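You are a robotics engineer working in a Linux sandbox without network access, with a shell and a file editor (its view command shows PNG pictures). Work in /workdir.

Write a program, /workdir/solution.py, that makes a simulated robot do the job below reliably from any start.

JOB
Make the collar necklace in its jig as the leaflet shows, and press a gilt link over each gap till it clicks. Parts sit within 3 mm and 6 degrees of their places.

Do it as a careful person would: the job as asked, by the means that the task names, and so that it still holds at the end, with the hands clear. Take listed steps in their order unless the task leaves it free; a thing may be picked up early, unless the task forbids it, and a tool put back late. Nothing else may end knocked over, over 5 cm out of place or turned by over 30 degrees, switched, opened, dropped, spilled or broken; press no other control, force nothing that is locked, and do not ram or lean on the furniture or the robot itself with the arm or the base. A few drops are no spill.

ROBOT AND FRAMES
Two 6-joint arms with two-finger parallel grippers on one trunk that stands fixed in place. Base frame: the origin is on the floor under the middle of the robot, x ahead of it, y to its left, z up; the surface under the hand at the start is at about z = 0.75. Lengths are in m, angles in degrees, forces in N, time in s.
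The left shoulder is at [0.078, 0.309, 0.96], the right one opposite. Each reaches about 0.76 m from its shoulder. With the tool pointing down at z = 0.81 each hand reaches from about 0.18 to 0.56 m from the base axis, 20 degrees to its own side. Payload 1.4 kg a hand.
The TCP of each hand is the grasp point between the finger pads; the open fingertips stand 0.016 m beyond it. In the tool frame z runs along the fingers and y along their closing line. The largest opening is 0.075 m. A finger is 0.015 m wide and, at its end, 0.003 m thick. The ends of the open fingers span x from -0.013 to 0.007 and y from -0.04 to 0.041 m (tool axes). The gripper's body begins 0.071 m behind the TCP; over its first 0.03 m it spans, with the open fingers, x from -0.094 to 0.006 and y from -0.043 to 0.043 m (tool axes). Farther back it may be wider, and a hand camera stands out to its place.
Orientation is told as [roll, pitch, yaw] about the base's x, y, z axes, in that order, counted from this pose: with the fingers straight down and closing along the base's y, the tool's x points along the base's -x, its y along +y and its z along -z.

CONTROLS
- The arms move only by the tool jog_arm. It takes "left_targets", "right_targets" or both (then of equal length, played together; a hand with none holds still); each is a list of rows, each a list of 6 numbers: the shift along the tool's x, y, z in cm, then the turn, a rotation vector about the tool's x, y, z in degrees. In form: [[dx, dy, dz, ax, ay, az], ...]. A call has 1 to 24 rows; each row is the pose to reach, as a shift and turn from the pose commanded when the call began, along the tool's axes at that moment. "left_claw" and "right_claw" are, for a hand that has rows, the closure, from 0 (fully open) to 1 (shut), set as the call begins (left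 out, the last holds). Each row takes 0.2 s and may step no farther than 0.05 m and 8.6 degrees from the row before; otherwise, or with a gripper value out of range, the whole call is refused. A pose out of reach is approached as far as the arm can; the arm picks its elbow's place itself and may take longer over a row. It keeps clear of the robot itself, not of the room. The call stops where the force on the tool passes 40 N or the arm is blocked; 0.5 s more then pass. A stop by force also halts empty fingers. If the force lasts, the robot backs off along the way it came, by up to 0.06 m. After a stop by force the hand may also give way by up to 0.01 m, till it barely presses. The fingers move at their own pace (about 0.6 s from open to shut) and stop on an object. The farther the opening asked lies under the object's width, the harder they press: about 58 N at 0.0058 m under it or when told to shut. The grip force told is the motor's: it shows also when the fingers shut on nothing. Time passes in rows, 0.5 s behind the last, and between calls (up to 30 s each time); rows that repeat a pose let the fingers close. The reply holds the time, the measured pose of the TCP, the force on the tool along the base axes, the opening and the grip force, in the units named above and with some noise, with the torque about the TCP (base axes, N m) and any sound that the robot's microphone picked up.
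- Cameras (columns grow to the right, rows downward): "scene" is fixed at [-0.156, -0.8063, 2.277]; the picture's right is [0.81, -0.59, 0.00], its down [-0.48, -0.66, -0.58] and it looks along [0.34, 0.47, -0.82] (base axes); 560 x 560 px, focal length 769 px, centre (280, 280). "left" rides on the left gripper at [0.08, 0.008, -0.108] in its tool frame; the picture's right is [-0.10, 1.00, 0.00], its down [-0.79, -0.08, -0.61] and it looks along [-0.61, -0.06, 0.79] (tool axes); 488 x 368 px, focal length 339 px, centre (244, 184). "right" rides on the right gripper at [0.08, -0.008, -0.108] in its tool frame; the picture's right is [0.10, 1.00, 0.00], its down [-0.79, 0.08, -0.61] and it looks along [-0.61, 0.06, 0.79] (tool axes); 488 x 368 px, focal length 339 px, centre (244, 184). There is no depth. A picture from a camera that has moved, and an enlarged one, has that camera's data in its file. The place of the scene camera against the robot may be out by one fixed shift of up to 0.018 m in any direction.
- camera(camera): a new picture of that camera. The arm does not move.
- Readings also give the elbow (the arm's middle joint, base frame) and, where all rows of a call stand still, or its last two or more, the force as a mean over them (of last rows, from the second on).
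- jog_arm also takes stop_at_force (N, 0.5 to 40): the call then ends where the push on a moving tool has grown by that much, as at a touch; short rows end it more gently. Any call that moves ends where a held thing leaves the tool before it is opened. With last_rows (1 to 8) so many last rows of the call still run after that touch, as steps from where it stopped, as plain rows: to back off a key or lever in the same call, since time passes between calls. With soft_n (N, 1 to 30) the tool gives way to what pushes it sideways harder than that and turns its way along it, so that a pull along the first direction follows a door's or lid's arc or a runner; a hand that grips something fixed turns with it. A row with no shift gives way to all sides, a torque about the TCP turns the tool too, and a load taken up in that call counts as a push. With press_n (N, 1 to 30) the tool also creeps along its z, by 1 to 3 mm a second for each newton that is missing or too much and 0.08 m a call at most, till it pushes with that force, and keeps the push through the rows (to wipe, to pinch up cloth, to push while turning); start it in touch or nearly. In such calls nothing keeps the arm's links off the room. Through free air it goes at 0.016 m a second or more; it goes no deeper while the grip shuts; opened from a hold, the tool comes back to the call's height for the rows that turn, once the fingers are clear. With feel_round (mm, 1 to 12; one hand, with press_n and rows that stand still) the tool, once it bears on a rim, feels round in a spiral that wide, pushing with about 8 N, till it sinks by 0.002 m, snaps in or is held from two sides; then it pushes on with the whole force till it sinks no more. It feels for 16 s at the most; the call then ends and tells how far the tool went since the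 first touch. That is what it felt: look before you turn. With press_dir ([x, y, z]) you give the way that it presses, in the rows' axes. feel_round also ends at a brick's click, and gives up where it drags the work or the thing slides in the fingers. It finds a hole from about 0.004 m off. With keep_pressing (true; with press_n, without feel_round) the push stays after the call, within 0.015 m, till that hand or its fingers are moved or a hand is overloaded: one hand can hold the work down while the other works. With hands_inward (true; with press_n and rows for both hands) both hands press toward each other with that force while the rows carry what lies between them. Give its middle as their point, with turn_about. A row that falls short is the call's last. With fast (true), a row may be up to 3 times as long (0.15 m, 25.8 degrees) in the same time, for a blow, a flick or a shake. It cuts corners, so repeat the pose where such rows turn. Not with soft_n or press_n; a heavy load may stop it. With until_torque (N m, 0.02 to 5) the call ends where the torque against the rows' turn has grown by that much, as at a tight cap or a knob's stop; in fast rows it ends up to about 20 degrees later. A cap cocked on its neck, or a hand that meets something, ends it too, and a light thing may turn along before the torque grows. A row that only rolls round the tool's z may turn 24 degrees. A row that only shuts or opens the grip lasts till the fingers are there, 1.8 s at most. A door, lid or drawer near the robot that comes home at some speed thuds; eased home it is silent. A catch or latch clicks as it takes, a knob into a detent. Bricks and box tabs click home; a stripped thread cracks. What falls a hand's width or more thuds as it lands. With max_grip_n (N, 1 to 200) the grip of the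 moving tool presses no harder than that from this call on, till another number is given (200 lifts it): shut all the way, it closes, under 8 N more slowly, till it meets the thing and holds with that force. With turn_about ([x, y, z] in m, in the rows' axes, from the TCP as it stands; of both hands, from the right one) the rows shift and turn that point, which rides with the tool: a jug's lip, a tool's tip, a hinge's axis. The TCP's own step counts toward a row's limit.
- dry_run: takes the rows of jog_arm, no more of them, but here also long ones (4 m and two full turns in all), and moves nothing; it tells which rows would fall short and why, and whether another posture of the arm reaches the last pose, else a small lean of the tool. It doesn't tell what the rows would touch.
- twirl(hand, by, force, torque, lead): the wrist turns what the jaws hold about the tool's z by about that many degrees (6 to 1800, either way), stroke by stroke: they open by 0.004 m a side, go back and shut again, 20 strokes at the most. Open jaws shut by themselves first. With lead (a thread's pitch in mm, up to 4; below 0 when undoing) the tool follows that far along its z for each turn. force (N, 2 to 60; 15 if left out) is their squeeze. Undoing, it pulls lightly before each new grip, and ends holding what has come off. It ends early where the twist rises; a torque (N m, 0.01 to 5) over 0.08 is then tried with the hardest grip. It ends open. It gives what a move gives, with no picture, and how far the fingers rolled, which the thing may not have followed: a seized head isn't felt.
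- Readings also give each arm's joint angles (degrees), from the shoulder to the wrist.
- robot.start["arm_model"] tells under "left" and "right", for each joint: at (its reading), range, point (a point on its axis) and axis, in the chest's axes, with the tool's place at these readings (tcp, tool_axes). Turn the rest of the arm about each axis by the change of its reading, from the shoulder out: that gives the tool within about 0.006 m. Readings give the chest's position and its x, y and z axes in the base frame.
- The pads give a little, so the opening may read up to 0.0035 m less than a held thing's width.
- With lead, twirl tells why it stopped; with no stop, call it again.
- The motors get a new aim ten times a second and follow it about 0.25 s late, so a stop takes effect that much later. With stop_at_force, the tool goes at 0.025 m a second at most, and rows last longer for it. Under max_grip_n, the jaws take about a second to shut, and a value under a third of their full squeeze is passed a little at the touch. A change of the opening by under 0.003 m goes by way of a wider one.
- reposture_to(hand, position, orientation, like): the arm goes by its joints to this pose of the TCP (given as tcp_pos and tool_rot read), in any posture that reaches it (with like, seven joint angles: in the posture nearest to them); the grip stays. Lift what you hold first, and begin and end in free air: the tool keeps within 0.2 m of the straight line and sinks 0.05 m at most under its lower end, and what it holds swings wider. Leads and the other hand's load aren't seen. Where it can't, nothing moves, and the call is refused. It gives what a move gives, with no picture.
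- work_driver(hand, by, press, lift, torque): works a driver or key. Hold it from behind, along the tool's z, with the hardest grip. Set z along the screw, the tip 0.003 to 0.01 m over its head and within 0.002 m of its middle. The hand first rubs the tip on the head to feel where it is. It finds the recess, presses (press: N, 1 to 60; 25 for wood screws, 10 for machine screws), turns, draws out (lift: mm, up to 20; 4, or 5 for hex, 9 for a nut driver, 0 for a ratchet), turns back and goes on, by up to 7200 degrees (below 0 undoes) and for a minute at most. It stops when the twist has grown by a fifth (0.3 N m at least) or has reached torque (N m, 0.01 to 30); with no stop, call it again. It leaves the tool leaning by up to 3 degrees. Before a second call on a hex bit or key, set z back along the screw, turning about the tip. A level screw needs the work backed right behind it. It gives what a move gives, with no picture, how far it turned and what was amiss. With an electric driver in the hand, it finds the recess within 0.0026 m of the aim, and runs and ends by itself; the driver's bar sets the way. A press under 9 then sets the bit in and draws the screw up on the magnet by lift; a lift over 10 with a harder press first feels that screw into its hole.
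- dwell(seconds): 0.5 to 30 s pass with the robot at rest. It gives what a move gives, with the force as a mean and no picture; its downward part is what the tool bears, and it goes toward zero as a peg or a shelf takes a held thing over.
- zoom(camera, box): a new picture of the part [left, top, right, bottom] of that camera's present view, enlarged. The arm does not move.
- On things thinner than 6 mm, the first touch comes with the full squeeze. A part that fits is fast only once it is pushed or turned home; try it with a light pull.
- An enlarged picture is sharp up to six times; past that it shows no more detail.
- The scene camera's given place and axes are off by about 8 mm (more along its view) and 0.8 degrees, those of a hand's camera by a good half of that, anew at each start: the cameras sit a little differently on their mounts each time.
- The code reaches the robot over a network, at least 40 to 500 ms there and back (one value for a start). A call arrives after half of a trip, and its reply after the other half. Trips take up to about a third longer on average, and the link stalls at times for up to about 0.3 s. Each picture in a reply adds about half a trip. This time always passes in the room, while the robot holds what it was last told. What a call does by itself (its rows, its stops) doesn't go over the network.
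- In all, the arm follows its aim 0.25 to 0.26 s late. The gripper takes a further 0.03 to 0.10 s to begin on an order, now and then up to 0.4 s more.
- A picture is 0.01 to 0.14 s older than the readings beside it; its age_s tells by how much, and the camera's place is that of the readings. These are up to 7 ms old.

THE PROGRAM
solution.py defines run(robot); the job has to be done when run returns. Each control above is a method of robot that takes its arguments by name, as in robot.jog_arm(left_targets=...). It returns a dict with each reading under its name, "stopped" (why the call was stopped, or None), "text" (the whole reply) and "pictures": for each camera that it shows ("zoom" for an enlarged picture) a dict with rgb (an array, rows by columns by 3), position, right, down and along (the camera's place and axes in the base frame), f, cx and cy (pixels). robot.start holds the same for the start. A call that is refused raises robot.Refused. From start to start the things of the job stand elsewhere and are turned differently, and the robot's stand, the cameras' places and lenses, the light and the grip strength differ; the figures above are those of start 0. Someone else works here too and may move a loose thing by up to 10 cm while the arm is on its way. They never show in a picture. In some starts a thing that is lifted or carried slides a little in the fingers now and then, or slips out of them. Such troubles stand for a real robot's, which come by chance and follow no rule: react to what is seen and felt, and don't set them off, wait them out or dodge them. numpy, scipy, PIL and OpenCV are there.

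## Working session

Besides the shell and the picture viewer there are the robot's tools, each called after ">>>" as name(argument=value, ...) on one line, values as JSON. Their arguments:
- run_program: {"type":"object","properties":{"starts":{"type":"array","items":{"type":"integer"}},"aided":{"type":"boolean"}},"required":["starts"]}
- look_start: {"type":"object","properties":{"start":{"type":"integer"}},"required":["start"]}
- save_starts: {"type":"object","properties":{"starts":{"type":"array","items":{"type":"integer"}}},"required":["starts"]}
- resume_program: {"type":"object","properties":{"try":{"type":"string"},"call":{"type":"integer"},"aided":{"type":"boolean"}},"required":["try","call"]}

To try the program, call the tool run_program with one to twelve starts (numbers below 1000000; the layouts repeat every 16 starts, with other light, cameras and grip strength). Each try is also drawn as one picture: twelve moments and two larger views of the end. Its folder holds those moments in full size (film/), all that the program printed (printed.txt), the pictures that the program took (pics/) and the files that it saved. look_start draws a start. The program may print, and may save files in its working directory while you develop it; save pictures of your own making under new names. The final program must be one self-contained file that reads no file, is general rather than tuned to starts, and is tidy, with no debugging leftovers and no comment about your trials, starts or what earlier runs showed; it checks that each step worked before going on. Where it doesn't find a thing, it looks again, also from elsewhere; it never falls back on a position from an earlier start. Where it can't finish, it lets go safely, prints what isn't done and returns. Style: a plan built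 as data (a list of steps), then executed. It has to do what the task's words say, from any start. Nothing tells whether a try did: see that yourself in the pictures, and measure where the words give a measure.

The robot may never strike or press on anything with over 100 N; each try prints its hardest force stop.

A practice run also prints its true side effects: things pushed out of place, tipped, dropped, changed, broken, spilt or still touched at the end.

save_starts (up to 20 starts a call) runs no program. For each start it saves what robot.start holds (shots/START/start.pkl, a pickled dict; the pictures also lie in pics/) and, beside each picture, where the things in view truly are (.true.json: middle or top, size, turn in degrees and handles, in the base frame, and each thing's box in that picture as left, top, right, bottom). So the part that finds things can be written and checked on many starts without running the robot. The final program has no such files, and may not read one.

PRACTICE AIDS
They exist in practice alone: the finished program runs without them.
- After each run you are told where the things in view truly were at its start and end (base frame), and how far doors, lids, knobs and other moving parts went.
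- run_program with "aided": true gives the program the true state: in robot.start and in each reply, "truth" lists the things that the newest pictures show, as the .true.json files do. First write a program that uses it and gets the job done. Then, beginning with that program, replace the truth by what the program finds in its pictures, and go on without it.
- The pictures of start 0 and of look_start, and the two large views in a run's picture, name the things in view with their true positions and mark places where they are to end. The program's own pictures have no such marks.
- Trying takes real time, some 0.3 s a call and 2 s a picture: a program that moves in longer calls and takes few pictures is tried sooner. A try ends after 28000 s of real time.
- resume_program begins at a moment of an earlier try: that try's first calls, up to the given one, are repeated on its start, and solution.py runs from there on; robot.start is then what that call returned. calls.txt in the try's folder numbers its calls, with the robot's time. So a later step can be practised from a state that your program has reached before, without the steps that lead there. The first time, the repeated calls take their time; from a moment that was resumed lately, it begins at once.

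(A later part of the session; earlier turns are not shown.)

```bash
cd /workdir; cat src/c_room.py src/d_arm.py
```

```text
# --------------------------------------------------------------------------------------- obstacles

class Relief:
    """The height of everything on the table, in cells of a millimetre."""
    CORNER, CELLS = np.array([-0.7, -0.85]), (1150, 1700)

    def __init__(self, heights):
        self.grown = {0: heights}
        self.loose = []  # the places of the parts that a touch would upset

    @classmethod
    def of_bench(cls, robot_place):
        heights = np.full(cls.CELLS, TABLE_Z, np.float32)
        relief = cls(heights)
        relief.add(rectangle(-0.175, 0.135, -0.37, 0.37), BOARD_Z)
        relief.add(circle(JIG_RADIUS, 60), JIG_Z)
        for quarter in range(4):
            stop = carried(turn(Z, quarter * np.pi / 2), level(rectangle(0.127, 0.135, -0.02, 0.02), 0))
            relief.add(stop[:, :2], RAIL_Z)
        for x, side in itertools.product(SLOT_XS, (-1, 1)):
            relief.add(rectangle(x + side * 0.003, x + side * 0.009, *SLOT_YS), RAIL_Z)
        for bearing in POCKETS:
            rim = cls.cells(widened(pocket_outline(bearing), 3 * MM))
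            cv2.polylines(heights, [rim[:, ::-1].copy()], True, JIG_Z + RIM_HEIGHT)
        relief.add(rectangle(0.212, 0.45, -0.85, 0.85), 0.795)  # other people's things lie round the board
        relief.add(rectangle(0.255, 0.45, -0.85, 0.85), 0.86)
        for side, start in ((1, 0.44), (-1, 0.55)):
            relief.add(rectangle(-0.25, 0.45, side * start, side * 0.85), 0.82)
        for x in np.arange(0.137, 0.29, 0.002):  # the leaflet leans back
            relief.add(rectangle(x, 0.3, -0.185, 0.245), 0.765 + (x - 0.137) * 1.7)
        for outline, height in ((rectangle(-0.2, 0.147, -0.47, 0.47), 0.898), (circle(0.13), 1.6),
                                (circle(0.09) + [0.06, 0.3], 1.1), (circle(0.09) + [0.06, -0.3], 1.1)):
            relief.add(carried(robot_place, level(outline, 0))[:, :2], height)
        return relief

    @classmethod
    def cells(cls, points):
        return ((points[..., :2] - cls.CORNER) / MM).round().clip(0, np.array(cls.CELLS) - 1).astype(np.int32)

    def add(self, outline, height):
        cells = self.cells(outline)
        low, high = cells.min(0), cells.max(0) + 1
        window = self.grown[0][low[X]:high[X], low[Y]:high[Y]]
        block = np.zeros_like(window)
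        cv2.fillConvexPoly(block, cv2.convexHull((cells - low)[:, ::-1].copy()), float(height))
        np.maximum(window, block, out=window)

    def with_parts(self, parts, floor=0.0):
        relief = Relief(self.grown[0].clip(floor))
        for part in parts:
            if part.bearing is None:
                relief.loose.append(part.place)
            for solid in part.solids:
                relief.add(solid[:, :2], solid[:, Z].max())
        return relief

    def height(self, points, margin_mm=0):
        """The highest thing within a margin of the points' places."""
        if margin_mm not in self.grown:
            disc = cv2.getStructuringElement(cv2.MORPH_ELLIPSE, (2 * margin_mm + 1,) * 2)
            self.grown[margin_mm] = cv2.dilate(self.grown[0], disc)
        cells = self.cells(points)
        return self.grown[margin_mm][cells[..., X], cells[..., Y]]

    def gap(self, points, margin_mm=0):
        return points[..., Z] - self.height(points, margin_mm)

    def hides(self, points, eye):
        """Which points cannot be seen from the eye."""
        path = points[:, None] + unit(eye - points)[:, None] * np.arange(1, 40)[:, None] * MM
        return (self.gap(path) < -1.2 * MM).any(1)

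    def hides_in_pocket(self, points, eye):
        return self.hides(points, eye) | (points[:, Z] < JIG_Z + 2 * RIM_HEIGHT)


HAND_CORNERS = np.array([(-96, 0, -65), (-5.5, 0, 0), (6, 0, 0), (99, 0, -123)]) * MM  # of its side view


def hand_points(opening):
    """Points on the fingers, the palm and the camera, in the tip's frame."""
    ups = np.array([0, 3, 6, 10, 14, 19, 25, 36, 48, 65, 87]) * MM
    backs, fronts, thicks = (np.interp(ups, FINGER[:, 0], FINGER[:, k]) for k in (1, 2, 3))
    fingers = [(x, side * (opening / 2 + y), -up) for up, back, front, thick in zip(ups, backs, fronts, thicks)
               for x in np.linspace(back, front, 3) for y in (0, max(thick, 3 * MM)) for side in (-1, 1)]
    camera = [(x, y, -up) for x, up in ((0.06, 0.1), (0.099, 0.123), (0.115, 0.145)) for y in (-0.032, 0, 0.032)]
    return np.array(fingers + camera)


def arm_points(joints):
    """Points round the forearm and the wrist, from the arm's own base."""
    _, fore, pitch, wrist, _, _ = arm_frames(joints)
    ring = level(circle(0.04, 8), 0)
    round_fore = np.vstack([ring + [-0.03, 0, z] for z in (0.12, 0.18, 0.24)])
    round_pitch = np.vstack([ring[:, [0, 2, 1]] + [0, y, 0] for y in (-0.04, 0.04)])
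    round_wrist = np.vstack([ring + [0, 0, 0.08], ring + [0, 0, 0.04]]
                            + [ring[:, [2, 0, 1]] + [x, 0, 0] for x in (-0.095, -0.05, 0.035)])
    return np.concatenate([carried(fore, round_fore), carried(pitch, round_pitch), carried(wrist, round_wrist)], -2)


def hand_gap(relief, tips, opening, margin_mm):
    """How far the hand is from touching anything; points far from the tip are granted less."""
    points = hand_points(opening)
    return (relief.gap(carried(tips, points), margin_mm) - 0.035 * norm(points[:, [X, Z]], axis=1)).min(-1)


# ------------------------------------------------------------------------------------------- grasps

# tip: the hand's pose in the part's frame; width: what the jaws close on; cost: how poor a hold it is.
Grasps = namedtuple('Grasps', 'tip width cost')
PAD_SPOTS = np.array([(0, 3, 0), (3.5, 2, 0.1), (-3, 2, 0.1), (2, 3.5, 0), (4, 1, 1)])  # x and depth in mm, cost


def grasps_across(frame, width, pitches, cost, spots=PAD_SPOTS):
    """Grasps that close along a frame's y at its origin; a negative pitch lowers the camera's side."""
    flip, pitch, spot = grid((0, np.pi), pitches, range(len(spots)))
    across, depth, extra = spots[spot].T
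    tips = frame @ turn(Z, flip) @ turn(Y, np.pi + pitch * DEG) @ shift(-across * MM, 0, depth * MM)
    return Grasps(tips, np.full(len(tips), width), cost + extra)


def reaching_to(height, grasps):
    """The grasps, raised or lowered till the fingers end at a height of the part."""
    lowest = carried(grasps.tip, HAND_CORNERS[1:3])[..., Z].min(1)
    return grasps._replace(tip=shift(z=height - lowest) @ grasps.tip)


def between_pegs(grasps):
    """The grasps, shifted along the link till the finger passes midway between its pegs."""
    outline = carried(grasps.tip, along_edges(finger_solids(0)[0][[0, 2, 6, 4]], 0.5 * MM)[0])
    passing = np.ma.masked_where(abs(outline[..., Y]) > 2.5 * MM, outline[..., X])
    return grasps._replace(tip=shift(-(passing.min(1) + passing.max(1)).filled(0) / 2) @ grasps.tip)


def together(families):
    return Grasps(*(np.concatenate(column) for column in zip(*families)))


def grasps_of(kind):
    shape, pitches = SHAPES[kind], np.arange(-70, 51, 5)
    if kind == 'link':
        round_about, either_side = np.arange(-180, 180, 5), turn(X, [np.pi / 2, -np.pi / 2])
        return together([grasps_across(turn(Z, np.pi / 2), shape.size[X], round_about, 0),
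                         grasps_across(np.eye(4), shape.size[Y], round_about[::2], 2),
                         *(between_pegs(grasps_across(side, shape.size[Z], pitches[4:17], 3, PAD_SPOTS[:2]))
                           for side in either_side)])
    corner = shape.top[shape.top[:, X].argmax()]
    return together([*(reaching_to(z * MM, grasps_across(shift(x * MM), shape.size[Y], pitches, abs(x) / 10 + 2 * z,
                                                         PAD_SPOTS[:1])) for x in (0, -7, 7) for z in (0, 1.5)),
                     grasps_across(shift(0, corner[Y], MM) @ turn(Z, np.pi / 2), shape.size[X], pitches[::2], 3)])


GRASPS = {kind: grasps_of(kind) for kind in SHAPES}
# Poses of the shut hand with its leading corner just over the middle of a link's back.
TAMPS = together([grasps_across(shift(z=LINK_SIZE[Z] / 2 + 3 * MM) @ turn(Z, yaw * DEG), 0.0, [pitch], -pitch / 5,
                                np.array([(5.5, 0, 0)])) for yaw in range(0, 180, 15) for pitch in range(-45, -4, 5)])


# ------------------------------------------------------------------------------------------ an arm

# How an arm truly stands: its base in the work frame, errors of its joint readings, its give under
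# its own weight, and the turn of its camera about the tip.
Errors = namedtuple('Errors', 'base joints sag camera')
ERROR_DOUBT = Errors(spread((300, 300, 12), (1, 1, 10)), np.r_[0.01, [2.5] * 5] * DEG,
                     np.array([0.1, 0.3, 0.3, 0.3, 0.3]) * DEG, np.full(3, 0.5 * DEG))
FRICTION = np.array([0.1, 0.32, 0.12, 0.18, 0.16, 0.18]) * DEG  # how far the joints stop short of their aim
STIFFNESS = np.array([80, 80, 80, 10, 10, 10])  # of the joints, in N m a radian
BACKLASH = 0.13 * DEG  # of the first joint
ANCHOR = np.array([0.4, 0.3, 0.96])  # where the left hand's place is read truly when it points down


class Arm:
    """Moves one arm by poses in the work frame and takes its camera's pictures."""

    def __init__(self, robot, name, side):
        self.robot, self.name, self.side = robot, name, side
        self.told_base = shift(0.06, 0.3 * side, 0.96)
        self.errors = Errors(*(np.zeros_like(doubt) for doubt in ERROR_DOUBT))
        self.robot_place = None
        self.balance = np.ones(3)
        self.slack = 0.0
        self.clicks = self.pops = 0  # how often a link was heard to go home, and to come out again
        self.joints = self.aim = self.told_joints(self.told_tip(robot.start))
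        self.read(robot.start)
        self.whole_view = robot.start['pictures'][name]
        self.mount = self.told_mount = inv(self.told_tip(robot.start)) @ self.told_camera(self.whole_view)

    # -- readings

    def told_tip(self, reply):
        tcp = shift(*reply[self.name + '_tcp_pos'])
        tcp[:3, :3] = Rotation.from_euler('xyz', reply[self.name + '_tool_rot'], degrees=True).as_matrix()
        return tcp @ turn(Y, np.pi) @ TIP_FROM_TCP

    @staticmethod
    def told_camera(picture):
        pose = shift(*picture['position'])
        pose[:3, :3] = Rotation.from_matrix(np.c_[picture['right'], picture['down'], picture['along']]).as_matrix()
        return pose

    def told_joints(self, tip):
        return arm_joints(inv(self.told_base) @ tip)

    def note_joints(self, joints):
        self.slack = np.clip(self.slack + joints[0] - self.joints[0], -BACKLASH, BACKLASH)
        self.joints = joints

    def read(self, reply):
        self.note_joints(self.told_joints(self.told_tip(reply)))
        self.opening = reply[self.name + '_grip_width']
        self.force = np.array(reply[self.name + '_wrist_force'])
        heard = reply['text'].partition('heard')[2].split('\n')[0]
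        self.clicks += heard.count('snap') + heard.count('click')
        self.pops += heard.count('pop')

    # -- the calibrated model

    @property
    def base(self):
        return nudged(self.told_base, self.errors.base)

    @property
    def posture(self):
        """The joint readings without the backlash."""
        return self.joints - np.eye(6)[0] * self.slack

    @property
    def tip(self):
        return self.tip_at(self.posture)

    @property
    def camera_mount(self):
        return nudged(np.eye(4), np.r_[0, 0, 0, self.errors.camera]) @ self.mount

    @property
    def anchor(self):
        """Where in the work frame the hand is when it is at the place at which its reading is true."""
        posture = self.told_joints(shift(*ANCHOR * [1, self.side, 1]) @ turn(Y, np.pi) @ TIP_FROM_TCP)
        return (self.tip_at(posture) @ inv(TIP_FROM_TCP))[:2, 3]

    def sag_at(self, joints):
        return np.insert(self.errors.sag * gravity_torques(joints), 0, 0, axis=-1)

    def tip_at(self, joints):
        return self.base @ arm_frames(joints + self.errors.joints + self.sag_at(joints))[-1]

    def joints_for(self, tips):
        joints = arm_joints(inv(self.base) @ tips, JOINT_LOW[2] + self.errors.joints[2]) - self.errors.joints
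        return joints - self.sag_at(joints)

    def ease(self, tips):
        """How far the joints, as read and in truth, stay from their limits; below zero a pose is out of reach."""
        joints = arm_joints(inv(self.base) @ tips)[None] - self.errors.joints
        if self.robot_place is not None:
            joints = np.array([joints[0], arm_joints(inv(self.robot_place @ self.told_base) @ tips)])
        margins = np.minimum(joints - JOINT_LOW, JOINT_HIGH - joints).min(-1)
        inward = INWARD_SWING + self.side * joints[..., 0]
        bent = 2 * DEG + 0.35 * (joints[..., 2] - JOINT_LOW[2])
        return np.min([margins, inward, bent], axis=(0, 1))

    def body_gap(self, relief, tips):
        return relief.gap(carried(self.base, arm_points(arm_joints(inv(self.base) @ tips))), 4).min(-1)

    def calibrate(self, sightings):
        """Fits the arm's errors to sightings: a posture, the jig's pose in the camera and how firm that is."""
        postures, seen, firmness = (np.array(column) for column in zip(*sightings))
        doubt = np.concatenate(ERROR_DOUBT)
        weights = np.linalg.cholesky(inv(inv(firmness) + np.diag(spread(0.3, 0.06) ** 2)))

        def misfit(scaled):
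            self.errors = Errors(*np.split(scaled * doubt, np.cumsum([len(d) for d in ERROR_DOUBT])[:-1]))
            jigs = self.tip_at(postures) @ self.camera_mount @ seen
            return np.r_[np.ravel([motion_between(JIG, jig) @ w for jig, w in zip(jigs, weights)]), scaled]

        rough = least_squares(misfit, np.concatenate(self.errors) / doubt, method='lm', max_nfev=200)
        misfit(least_squares(misfit, rough.x, loss='cauchy', f_scale=3, max_nfev=8).x)

    # -- motion

    def play(self, postures, opening=None, **options):
        """Runs through a list of postures; tells whether the robot let it run to the end."""
        if opening is not None:
            options[self.name + '_claw'] = float(np.clip(1 - opening / WIDEST, 0, 1))
        for first in range(0, len(postures), 24):
            chunk = np.array([self.aim, *postures[first:first + 24]])
            tcps = arm_frames(chunk)[-1] @ inv(TIP_FROM_TCP)
            rows = [motion_between(np.eye(4), step) / spread(10, 1) for step in inv(tcps[0]) @ tcps[1:]]
            reply = self.robot.jog_arm(**{self.name + '_targets': np.array(rows).tolist()}, **options)
            self.read(reply)
            note(reply, self)
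            if reply['stopped'] or 'commanded pose is now' in reply['text']:
                self.aim = self.joints
                return False
            self.aim = chunk[-1]
            if 'out of reach' in reply['text'] or abs(self.aim - self.joints).max() > 9 * DEG:
                self.take_up_aim()
                return False
        return True

    def take_up_aim(self):
        """Makes the arm's present pose its commanded one."""
        self.aim = self.joints
        tcp = self.told_base @ arm_frames(self.aim)[-1] @ inv(TIP_FROM_TCP) @ turn(Y, np.pi)
        angles = Rotation.from_matrix(tcp[:3, :3]).as_euler('xyz', degrees=True)
        self.read(self.robot.reposture_to(hand=self.name, position=tcp[:3, 3].tolist(), orientation=angles.tolist()))

    def sweep(self, path, pace=1.0, opening=None):
        """Follows a finely divided path of postures, starting and ending gently."""
        tips = arm_frames(path)[-1]
        steps = np.array([motion_between(a, b) for a, b in zip(tips, tips[1:])])
        effort = np.maximum(norm(steps[:, :3], axis=1) / 0.044, norm(steps[:, 3:], axis=1) / (7.8 * DEG))
        progress = np.r_[0, np.cumsum(np.maximum(effort, abs(np.diff(path, axis=0)).max(1) / (12 * DEG)))]
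        rows = np.arange(int(progress[-1] / pace) + 3)
        marks = np.cumsum(np.minimum(np.minimum(rows, rows[::-1]) + 1, 3))
        postures = np.array([np.interp(marks / marks[-1] * progress[-1], progress, q) for q in path.T]).T
        if not self.play([*postures, postures[-1]], opening):
            raise Setback(f'the {self.name} arm was stopped on its way')

    def travel(self, goal, relief, opening=None, load=None):
        """Goes to a posture by the smallest detour that clears everything; load: points of a held part."""
        sunk = -hand_gap(relief, self.tip, self.opening, 4)
        if sunk > 0:
            self.rise(min(sunk + 0.01, 0.05))
        part = np.linspace(0, 1, 61)[:, None]
        hump = np.minimum(5 * np.minimum(part, 1 - part), 1)
        openings = {self.opening, self.opening if opening is None else opening}
        best, best_path = -np.inf, None
        for lift, fold in itertools.product((0, 2, 4, 7, 11, 16, 24, 35), (0, 0.8, -0.6)):
            path = self.aim + (goal - self.aim) * part + hump * lift * DEG * np.array([0, -1, fold, 0, 0, 0])
            tips = self.tip_at(path)
            gaps = [self.body_gap(relief, tips)] + [hand_gap(relief, tips, o, 4) for o in openings]
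            if load is not None:
                gaps.append(relief.gap(carried(tips, load), 4).min(-1))
            gap = np.min(gaps, axis=0)
            from_ends = [norm(tips[:, :3, 3] - tips[end, :3, 3], axis=1) for end in (0, -1)]
            wanted = np.minimum(gap[0] + 0.1 * from_ends[0], gap[-1] + 0.1 * from_ends[1]).clip(None, 0.018)
            spare = (gap - wanted).min()
            if spare > best:
                best, best_path = spare, path
            if spare > -2 * MM:
                break
        self.sweep(best_path, 1.0 if load is None else 0.8, opening)

    def slide(self, tip, step=5 * MM, opening=None, bias=0.0):
        """Goes straight to a pose, aiming past it by the joints' friction; tells whether it ran freely."""
        start = self.tip
        motion = motion_between(start, tip)
        count = max(2, int(np.ceil(max(norm(motion[:3]) / step, norm(motion[3:]) / (4 * DEG)))))
        postures = self.joints_for(np.array([nudged(start, motion * (k + 1) / count) for k in range(count)]))
        way = ((postures - self.posture) / (0.1 * DEG)).clip(-1, 1)
        postures[:, 0] += way[:, 0] * BACKLASH + (1 - abs(way[:, 0])) * self.slack
        return self.play(postures + way * FRICTION + bias, opening)

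    def settle(self, tip, level_mm=0.7, height_mm=1.0, tries=8):
        """Corrects the hand's place until it is within the tolerances; tells whether it got there."""
        bias = np.zeros(6)
        for attempt in range(tries + 1):
            miss = (tip[:3, 3] - self.tip[:3, 3]) / MM
            if norm(miss[:2]) < level_mm and abs(miss[Z]) < height_mm:
                return True
            if attempt == tries or not self.slide(tip, bias=bias):
                return False
            bias += (0.35 * (self.joints_for(tip) - self.posture)).clip(-0.1 * DEG, 0.1 * DEG)

    def rise(self, height):
        goal = shift(z=height) @ self.tip
        if not (self.slide(goal, 6 * MM) or self.slide(goal, 6 * MM)):
            raise Setback(f'the {self.name} hand cannot be lifted')

    def push(self, tip, forces):
        """Aims so far off a pose that the soft arm, held there, pushes with each of the forces in turn."""
        posture = self.joints_for(tip)
        levers = (self.tip_at(posture + MM * np.eye(6)) - self.tip_at(posture))[:, :3, 3] / MM
        self.play(posture + np.array(forces) @ levers.T / STIFFNESS)
        note('push', mm(motion_between(tip, self.tip)), self.force)

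    def ease_off(self):
        """Takes back a push slowly, so that the arm does not spring up."""
        self.play(self.joints + np.outer(np.linspace(0.92, 0, 9) ** 2, self.aim - self.joints))

    def set_jaws(self, opening, **options):
        self.play([self.joints] * 3, opening, **options)

    # -- pictures

    def shoot(self, point=None, width=0.1):
        """A picture: the whole view, or enlarged to so many metres round a point."""
        if point is None:
            reply = self.robot.camera(camera=self.name)
        else:
            whole = self.whole_view
            seen = carried(inv(self.tip @ self.camera_mount), point[None])[0]
            size = np.array(whole['rgb'].shape[1::-1])
            half = size / 2 * np.clip(width * whole['f'] / seen[Z] / size[0], 0.2, 0.95)
            middle = np.clip(seen[:2] / seen[Z] * whole['f'] + [whole['cx'], whole['cy']], half, size - half)
            reply = self.robot.zoom(camera=self.name, box=[int(v) for v in np.r_[middle - half, middle + half]])
        picture, = reply['pictures'].values()
        self.note_joints(self.told_joints(self.told_camera(picture) @ inv(self.told_mount)))
        return Shot(picture, self.tip, self.camera_mount, self.opening, self.balance)

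    def viewpoints(self, point, relief, distances, slants, rolls=(0,), above=0.3, room=0.02):
        """Free poses that show a point beyond the fingertips, with the direction from it to the camera."""
        bearing, slant, roll, distance = grid(np.arange(-180, 180, 15), slants, rolls, distances)
        cameras = (shift(*point) @ turn(Z, (bearing + 90) * DEG) @ turn(X, np.pi - slant * DEG)
                   @ turn(Z, roll * DEG) @ shift(z=-distance) @ turn(X, -above))
        tips = cameras @ inv(self.camera_mount)
        tips = tips[self.ease(tips) > 2 * DEG]
        gaps = [self.body_gap(relief, tips)] + [hand_gap(relief, tips, opening, 4) for opening in (0, WIDEST)]
        tips = tips[np.min(gaps, axis=0) > room]
        return tips, (tips @ self.camera_mount)[:, :3, 3] - point
```

```bash
cd /workdir; cat src/e_bench.py
```

```text
# ------------------------------------------------------------------------- getting to know the bench

class Part:
    """A plaque or link that has been found; bearing is that of its seat, once it sits there."""

    def __init__(self, kind, pose, bearing=None):
        self.kind, self.pose, self.bearing = kind, pose, bearing

    @property
    def place(self):
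        return self.pose[:3, 3]

    @property
    def bottom(self):
        return np.vstack(self.solids)[:, Z].min()

    @property
    def solids(self):
        return [carried(self.pose, solid) for solid in SHAPES[self.kind].solids]

    def covers(self, point):
        outline = cv2.convexHull(np.float32(self.solids[0][:, :2] / MM))
        return cv2.pointPolygonTest(outline, tuple(point[:2] / MM), True) > -6


KIT = Counter(step.kind for step in PLAN if step.kind)
OVERLOOKS = [[(-0.08, -0.2), (0.08, -0.24), (0.08, -0.38), (-0.08, -0.36), (-0.07, 0.2), (0.06, 0.3), (-0.07, 0.36)],
             [(0, 0.45), (0.15, 0.3), (0.05, 0.15), (-0.15, 0), (0.03, 0), (0.15, -0.25), (0, -0.48)]]
LEAFLET = np.array([(x, y, z) for x, z in ((0.137, 0.76), (0.29, 1.02)) for y in (-0.185, 0.245)])


class Bench:
    """Both arms, what is known of the things on the table, and the ways to find out more."""

    def __init__(self, robot):
        self.left, self.right = self.arms = Arm(robot, 'left', 1), Arm(robot, 'right', -1)
        self.parts = []
        self.hints = []  # places where a part has gone missing
        self.active = None
        self.ground = None

    def relief(self, without=None):
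        return self.ground.with_parts(part for part in self.parts if part is not without)

    def airspace(self):
        """The relief, raised to the height of any part that has not been found."""
        return self.ground.with_parts(self.parts, floor=BOARD_Z + 0.02)

    def park(self, arm):
        """Takes an arm up and out to its own side."""
        rest = np.array([60 * arm.side, -8, 108, 76, 0, 0]) * DEG
        if self.ground is None:
            arm.sweep(np.linspace(arm.aim, rest, 40))
        else:
            arm.travel(rest, self.airspace())

    def take_turn(self, arm):
        if self.active not in (None, arm):
            self.park(self.active)
        self.active = arm

    def calibrate(self):
        for arm in self.arms:
            self.park(arm)
        for arm in self.arms:
            self.take_turn(arm)
            sightings = [self.first_sighting(arm)]
            tried = [arm.posture]
            while len(sightings) < 11 and len(tried) < 24:
                arm.calibrate(sightings)
                self.ground = Relief.of_bench(arm.base @ inv(arm.told_base))
                if len(sightings) >= 4 and arm.mount is arm.told_mount:
                    self.find_fingers(arm)
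                room = 0.06 if arm.mount is arm.told_mount else 0.03
                tips, _ = arm.viewpoints(JIG[:3, 3], self.ground, (0.22, 0.28, 0.35, 0.43), (5, 20, 35, 45, 55),
                                         (-30, 0, 30), 0.25, room)
                postures = arm.joints_for(tips)
                novelty = norm((postures[:, None] - tried) * [2.5, 1.5, 1, 1, 1, 0.6], axis=2).min(1)
                tried.append(postures[novelty.argmax()])
                arm.travel(tried[-1], self.ground)
                shot = arm.shoot()
                fit = search_jig(shot, JIG, 0.06, np.arange(-10, 11, 5) * DEG)
                if fit.matched > max(50, 0.5 * fit.in_sight):
                    sightings.append((arm.posture, inv(shot.pose) @ fit.pose, fit.stiffness))
            if len(sightings) < 7 or arm.mount is arm.told_mount:
                raise Setback(f'the {arm.name} camera does not show the jig and the fingers well enough')
            arm.calibrate(sightings)
            note(arm.name, mm(arm.errors.base), arm.errors.joints / DEG, np.std([mm(motion_between(JIG, arm.tip_at(q) @ arm.camera_mount @ K)) for q, K, _ in sightings], 0))
        left, right = self.left.anchor, self.right.anchor
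        place = shift(*(left + right) / 2) @ turn(Z, -np.arctan2(*left - right)) @ shift(-ANCHOR[X])
        self.left.robot_place = self.right.robot_place = place
        self.ground = Relief.of_bench(place)
        note('place', mm(motion_between(np.eye(4), place)))

    def first_sighting(self, arm):
        """Looks for the jig from high above the table ahead, and takes the colour balance from its wood."""
        for x, y in ((0.43, 0), (0.5, -0.08), (0.35, 0.08), (0.5, 0.15), (0.35, -0.15)):
            point = np.array([x, y, JIG_Z])
            tips, _ = arm.viewpoints(point, Relief(np.zeros(Relief.CELLS, np.float32)), (0.42, 0.46), (35, 42, 50),
                                     above=0.2)
            postures = arm.joints_for(tips)
            arm.sweep(np.linspace(arm.aim, postures[arm.ease(tips).argmax()], 40), opening=0.0)
            shot = arm.shoot()
            fit = search_jig(shot, shift(*point), 0.16, np.arange(-20, 20, 5) * DEG)
            turned = [refine(fit.pose @ turn(Z, k * 40 * DEG), spread(5, 2), [shot], rim_edges, (1.5,))
                      for k in (0, 1, -1)]
            fit = max(turned, key=lambda f: f.matched - 0.5 * f.in_sight + 4 * (f is turned[0]))
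            if fit.matched > max(50, 0.5 * fit.in_sight):
                wood = sample(shot.rgb, shot.project(carried(fit.pose, level(circle(0.08, 99), 0)))[None])
                colour = np.median(wood[likeness('wood', wood) > 0.5], axis=0)
                arm.balance = np.array([1.11, 1, 0.77]) * colour[1] / colour
                arm.errors = arm.errors._replace(base=motion_between(arm.told_base, JIG @ inv(fit.pose) @ arm.told_base))
                return arm.posture, inv(shot.pose) @ fit.pose, fit.stiffness
        raise Setback(f'the {arm.name} camera does not find the jig')

    def find_fingers(self, arm):
        """Measures where the fingertips are in the camera, against the bright wood of the jig."""
        tips, views = arm.viewpoints(JIG[:3, 3], self.ground, (0.2, 0.22, 0.25, 0.3), (20, 30, 40, 50, 60),
                                     above=0.08, room=0.025)
        cost = norm(views, axis=1) / unit(views)[:, Z] ** 0.5
        arm.travel(arm.joints_for(tips[cost.argmin()]), self.ground)
        shots = []
        for opening in (0.06, 0.04, 0.02):
            arm.set_jaws(opening)
            shot = arm.shoot(carried(arm.tip, np.array([[0, 0, -0.01]]))[0], 0.11)
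            shot.pose, shot.free = arm.told_mount, np.ones_like(shot.free)
            shots.append(shot)

        def find_edges(shot, pose, reach):
            fingers = Shape(finger_solids(shot.opening, 1), None, None)
            return outline_edges(shot, pose, reach, 'finger', fingers, lambda p, _: p[:, Z] < pose[Z, 3] - 0.016)

        fit = refine(np.eye(4), spread(10, 0.01), shots, find_edges, (12, 8, 6, 4, 2, 1.5, 1, 0.6))
        if fit.matched > 0.6 * fit.in_sight:
            arm.mount = inv(fit.pose) @ arm.told_mount
        arm.set_jaws(0.0)

    # -- finding the parts

    def arm_near(self, point):
        """The arm that is best placed to look at a point, with the other one out of its way."""
        arm = min(self.arms, key=lambda a: norm((point - a.base[:3, 3])[:2]) - 0.1 * (a is self.active))
        self.take_turn(arm)
        return arm

    def go_look(self, arm, point, distances, slant, unlike=None):
        """Brings the camera to look at a point at about a slant, if asked from another side than an earlier shot."""
        airspace = self.airspace()
        tips, views = arm.viewpoints(point, airspace, distances, (5, 15, 30, 45, 55), (-40, 0, 40), room=0.012)
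        if not len(tips):
            raise Setback(f'the {arm.name} camera cannot be brought to look there')
        postures = arm.joints_for(tips)
        cost = abs(np.arccos(unit(views)[:, Z]) / DEG - slant) / 15 + 15 * norm(views, axis=1)
        cost += 0.5 * norm(postures - arm.aim, axis=1) + 0.3 * abs(postures[:, 4:]).sum(1)
        cost += 2 * ramp(arm.ease(tips), 10 * DEG, 2 * DEG)
        cost += 5 * self.relief().hides(np.tile(point + [0, 0, 0.012], (len(views), 1)), point + views)
        if unlike is not None:
            cost += 6 * ramp(unit(views) @ unit(unlike.eye - point), 0.75, 1)
        arm.travel(postures[cost.argmin()], airspace, opening=0.0)

    def close_ups(self, point, width=0.14):
        """Two enlarged pictures of a place, from different sides."""
        arm, shots = self.arm_near(point), []
        for slant in (15, 45):
            self.go_look(arm, point, (0.2, 0.24, 0.28, 0.34), slant, *shots)
            shots.append(arm.shoot(point, width))
        return shots

    def forget(self, part):
        self.parts.remove(part)
        self.hints.append(part.place[:2])

    def discount_known(self, shots):
        """Forgets the loose parts that are no longer in their places, and blanks the known ones in the shots."""
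        for part in list(self.parts):
            shares = [colour_share(part.kind, part.pose, shot, self.ground.hides) for shot in shots]
            if part.bearing is None and max((s for s in shares if s is not None), default=1) < 0.3:
                note('gone', part.kind, part.pose[:3, 3] / MM, shares)
                self.forget(part)
        self.blank_known(shots)

    def blank_known(self, shots):
        """Seated parts stay in view unless their like is sought, since something may have fallen on them."""
        for shot, part in itertools.product(shots, self.parts):
            if part.bearing is None or part.kind in self.missing():
                shot.blank(*part.solids)

    def examine(self, kind, point):
        """Looks closely for a part near a point, and adds it to the known ones."""
        shots = self.close_ups(point)
        self.discount_known(shots)
        relief = self.relief()
        spot = np.r_[point[:2], np.percentile(relief.height(point + level(circle(0.012), 0)), 30)]
        fit = recognise(kind, spot, shots, relief)
        note('examine', kind, (point / MM).round(), versus(kind, fit))
        if fit.share > 0.58 and fit.matched > 62:
            self.parts.append(Part(kind, fit.pose))

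    def missing(self):
        return KIT - Counter(part.kind for part in self.parts)

    def search(self, places):
        """Looks over some places from high up, then closely at whatever may be a missing part."""
        shots = []
        for point in level(np.array(places), BOARD_Z):
            arm = self.arm_near(point)
            self.go_look(arm, point, (0.38, 0.44), 15)
            shots.append(arm.shoot())
            shots[-1].blank(LEAFLET)
        self.discount_known(shots)
        for kind in (*PAINTS, 'white', 'link'):
            leads = likely_spots(kind, shots, self.ground, self.hints) if self.missing()[kind] else []
            leads = [lead for lead in leads if not any(part.covers(lead) for part in self.parts if part.bearing is None)]
            del leads[self.missing()[kind] + 3:]
            while best := range(min(self.missing()[kind], len(leads))):
                self.examine(kind, leads.pop(min(best, key=lambda i: norm(leads[i] - self.active.tip[:3, 3]))))
            self.blank_known(shots)

    def survey(self):
        """Checks that the known parts are still in their places, and finds the others."""
        for places in OVERLOOKS * 2:
            self.search(places)
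            if not self.missing():
                break
```

```bash
cd /workdir; cat src/f_plan.py
```

```text
# ------------------------------------------------------------------------------------ choosing moves

# One pick and place: grasp is an index into GRASPS, spare what the jaws open beyond the part's
# width, and goal where the part is let go: its seat if final, else a place to take it anew from.
Move = namedtuple('Move', 'cost part arm grasp spare goal final')
SPARES = (14 * MM, 8 * MM)
RELEASE_SPARE = 6 * MM
HOVER = 0.032
REGRASP_COST = 6


def access_costs(arm, grasps, poses, relief, spare):
    """For each pose of a part and each grasp: how awkward the hand's place is; inf if it cannot be there."""
    costs = np.full((len(poses), len(grasps.tip)), np.inf, np.float32)
    upward = np.einsum('pi,gij->pgj', poses[:, Z, :3], grasps.tip[:, :3, :3])
    for width in np.unique(grasps.width):
        pose, grasp = np.nonzero((upward[..., Z] < -0.5) & (abs(upward[..., Y]) < 0.65) & (grasps.width == width))
        tips = poses[pose] @ grasps.tip[grasp]
        keep = relief.gap(carried(tips, HAND_CORNERS + [0, width / 2, 0])).min(1) > 0
        keep[keep] = arm.ease(tips[keep]) > 3 * DEG
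        pose, grasp, tips = pose[keep], grasp[keep], tips[keep]
        ease = np.minimum(arm.ease(tips), arm.ease(shift(z=HOVER) @ tips))
        tight, loose = (np.minimum(*(hand_gap(relief, tips, width + s, margin) for s in (0, spare))) for margin in (1, 4))
        tight = np.minimum(tight, arm.body_gap(relief, tips) - 0.01)
        cost = ramp(tight, 2 * MM, 0) + 1.5 * ramp(loose, 0, -2 * MM) + 1.5 * ramp(ease, 15 * DEG, 3 * DEG)
        cost += 25 * ramp(tight, 0.5 * MM, -MM) + grasps.cost[grasp] / 2
        costs[pose, grasp] = np.where((tight > -MM) & (ease > 3 * DEG), cost, np.inf)
    return costs


def seating_costs(arm, kind, seats, relief):
    """As access_costs(); a link is best held with its pegs in view, a plaque with no finger beside a neighbour."""
    tips = GRASPS[kind].tip
    lean = np.arcsin(tips[:, Z, X].clip(-1, 1)) / DEG + (22 if kind == 'link' else 5)
    crowding = 0 if kind == 'link' else 8 * abs(tips[:, X, Y])
    return access_costs(arm, GRASPS[kind], seats, relief, RELEASE_SPARE) + (lean / 20) ** 2 + crowding


def lying(kind, roll):
    """A part's pose on the plane z = 0 when rolled by so many degrees about its length."""
    pose = turn(X, roll * DEG)
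    return shift(z=-carried(pose, np.vstack(SHAPES[kind].solids))[:, Z].min()) @ pose


def thinned(poses, distance):
    kept = []
    for pose in poses:
        if all(norm(pose[:2, 3] - other[:2, 3]) > distance for other in kept):
            kept.append(pose)
    return np.array(kept).reshape(-1, 4, 4)


def stopovers(kind, relief):
    """Ways to put a part down on a free place: the poses it rests in, and those to let it go in, with their risks."""
    x, y = grid((-0.135, -0.1, -0.07, 0, 0.07), np.outer(np.arange(0.11, 0.34, 0.025), (1, -1)).ravel())
    places = np.r_[JIG[None][:kind != 'link'], shift(x, y, BOARD_Z)]
    room = 28 if kind == 'link' else 42

    def crowding(poses):
        distances = norm(poses[:, None, :3, 3] - np.reshape(relief.loose, (-1, 3)), axis=2).min(1, initial=1)
        return 4 * ramp(distances / MM, room + 35, room + 10)

    places = places[relief.gap(places[:, :3, 3], room) > -MM]
    places = thinned(places[np.argsort(crowding(places) > 1, kind='stable')], 0.09)
    places = (places[:, None] @ turn(Z, np.arange(0, 360, 30) * DEG)).reshape(-1, 4, 4)
    faces = {90: (0, 12, 22), -90: (0, -12, -22), 180: (0,)} if kind == 'link' else {0: (0, -10, 10, -20, 20)}
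    for roll, leans in faces.items():
        yield places @ lying(kind, roll), [(places @ lying(kind, roll + lean), (lean / 15) ** 2 + crowding(places))
                                           for lean in leans]
    if kind == 'link':
        slots = shift(*grid(SLOT_XS, np.arange(SLOT_YS[0] + 0.02, SLOT_YS[1] - 0.019, 0.01)), RAIL_Z)
        ends = carried(slots, np.array([(0, -0.012, 0), (0, 0.012, 0)]))
        slots = thinned(slots[relief.gap(ends, 16).min(1) > -MM], 0.055)
        slots = (slots[:, None] @ shift(z=LINK_SIZE[Z] / 2) @ turn(Z, [np.pi / 2, -np.pi / 2])).reshape(-1, 4, 4)
        yield slots, [(slots @ shift(z=-6 * MM) @ turn(X, lean * DEG) @ shift(z=9 * MM), (lean / 10) ** 2 + crowding(slots))
                      for lean in (0, -8, 8, -16, 16)]


def direct_move(arms, part, seat, relief, penalties):
    """The cheapest way to take a part straight to its seat; also the costs of its two halves for each arm and grasp."""
    seats = seat @ turn(Z, [0, np.pi] if part.kind == 'link' else [0])
    picks = np.array([[access_costs(arm, GRASPS[part.kind], part.pose[None], relief, spare)[0] + rank for arm in arms]
                      for rank, spare in enumerate(SPARES)]) + penalties
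    puts = np.array([seating_costs(arm, part.kind, seats, relief) for arm in arms]).swapaxes(0, 1)
    return cheapest_move(arms, part, picks, puts, seats, True), picks, puts.min(0)


def cheapest_move(arms, part, picks, puts, goals, final):
    total = picks.min(0) + puts.min(0)
    arm, grasp = np.unravel_index(total.argmin(), total.shape)
    return Move(total.min(), part, arms[arm], grasp, SPARES[picks[:, arm, grasp].argmin()],
                goals[puts[:, arm, grasp].argmin()], final)


def next_move(arms, part, seat, relief, penalties):
    """The first move of the cheapest way to a part's seat, with up to four stopovers."""
    direct, picks, onward = direct_move(arms, part, seat, relief, penalties)
    if direct.cost < REGRASP_COST:
        return direct

    def costs(poses, spare):
        return np.stack([access_costs(arm, GRASPS[part.kind], poses, relief, spare) for arm in arms], 1)

    goals, puts, retakes = [], [], []
    for rests, releases in stopovers(part.kind, relief):
        retake = costs(rests, SPARES[0])
        for poses, risk in releases:
            goals.append(poses)
            puts.append(costs(poses, RELEASE_SPARE) + risk[:, None, None] + REGRASP_COST)
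            retakes.append(retake)
    goals, puts, retakes = (np.concatenate(column) for column in (goals, puts, retakes))
    if not len(goals):
        return direct
    for _ in range(4):
        by_stopover = puts + (retakes + onward).min((1, 2), keepdims=True)
        onward = np.minimum(onward, by_stopover.min(0))
    return min(direct, cheapest_move(arms, part, picks, by_stopover, goals, False), key=lambda move: move.cost)
```

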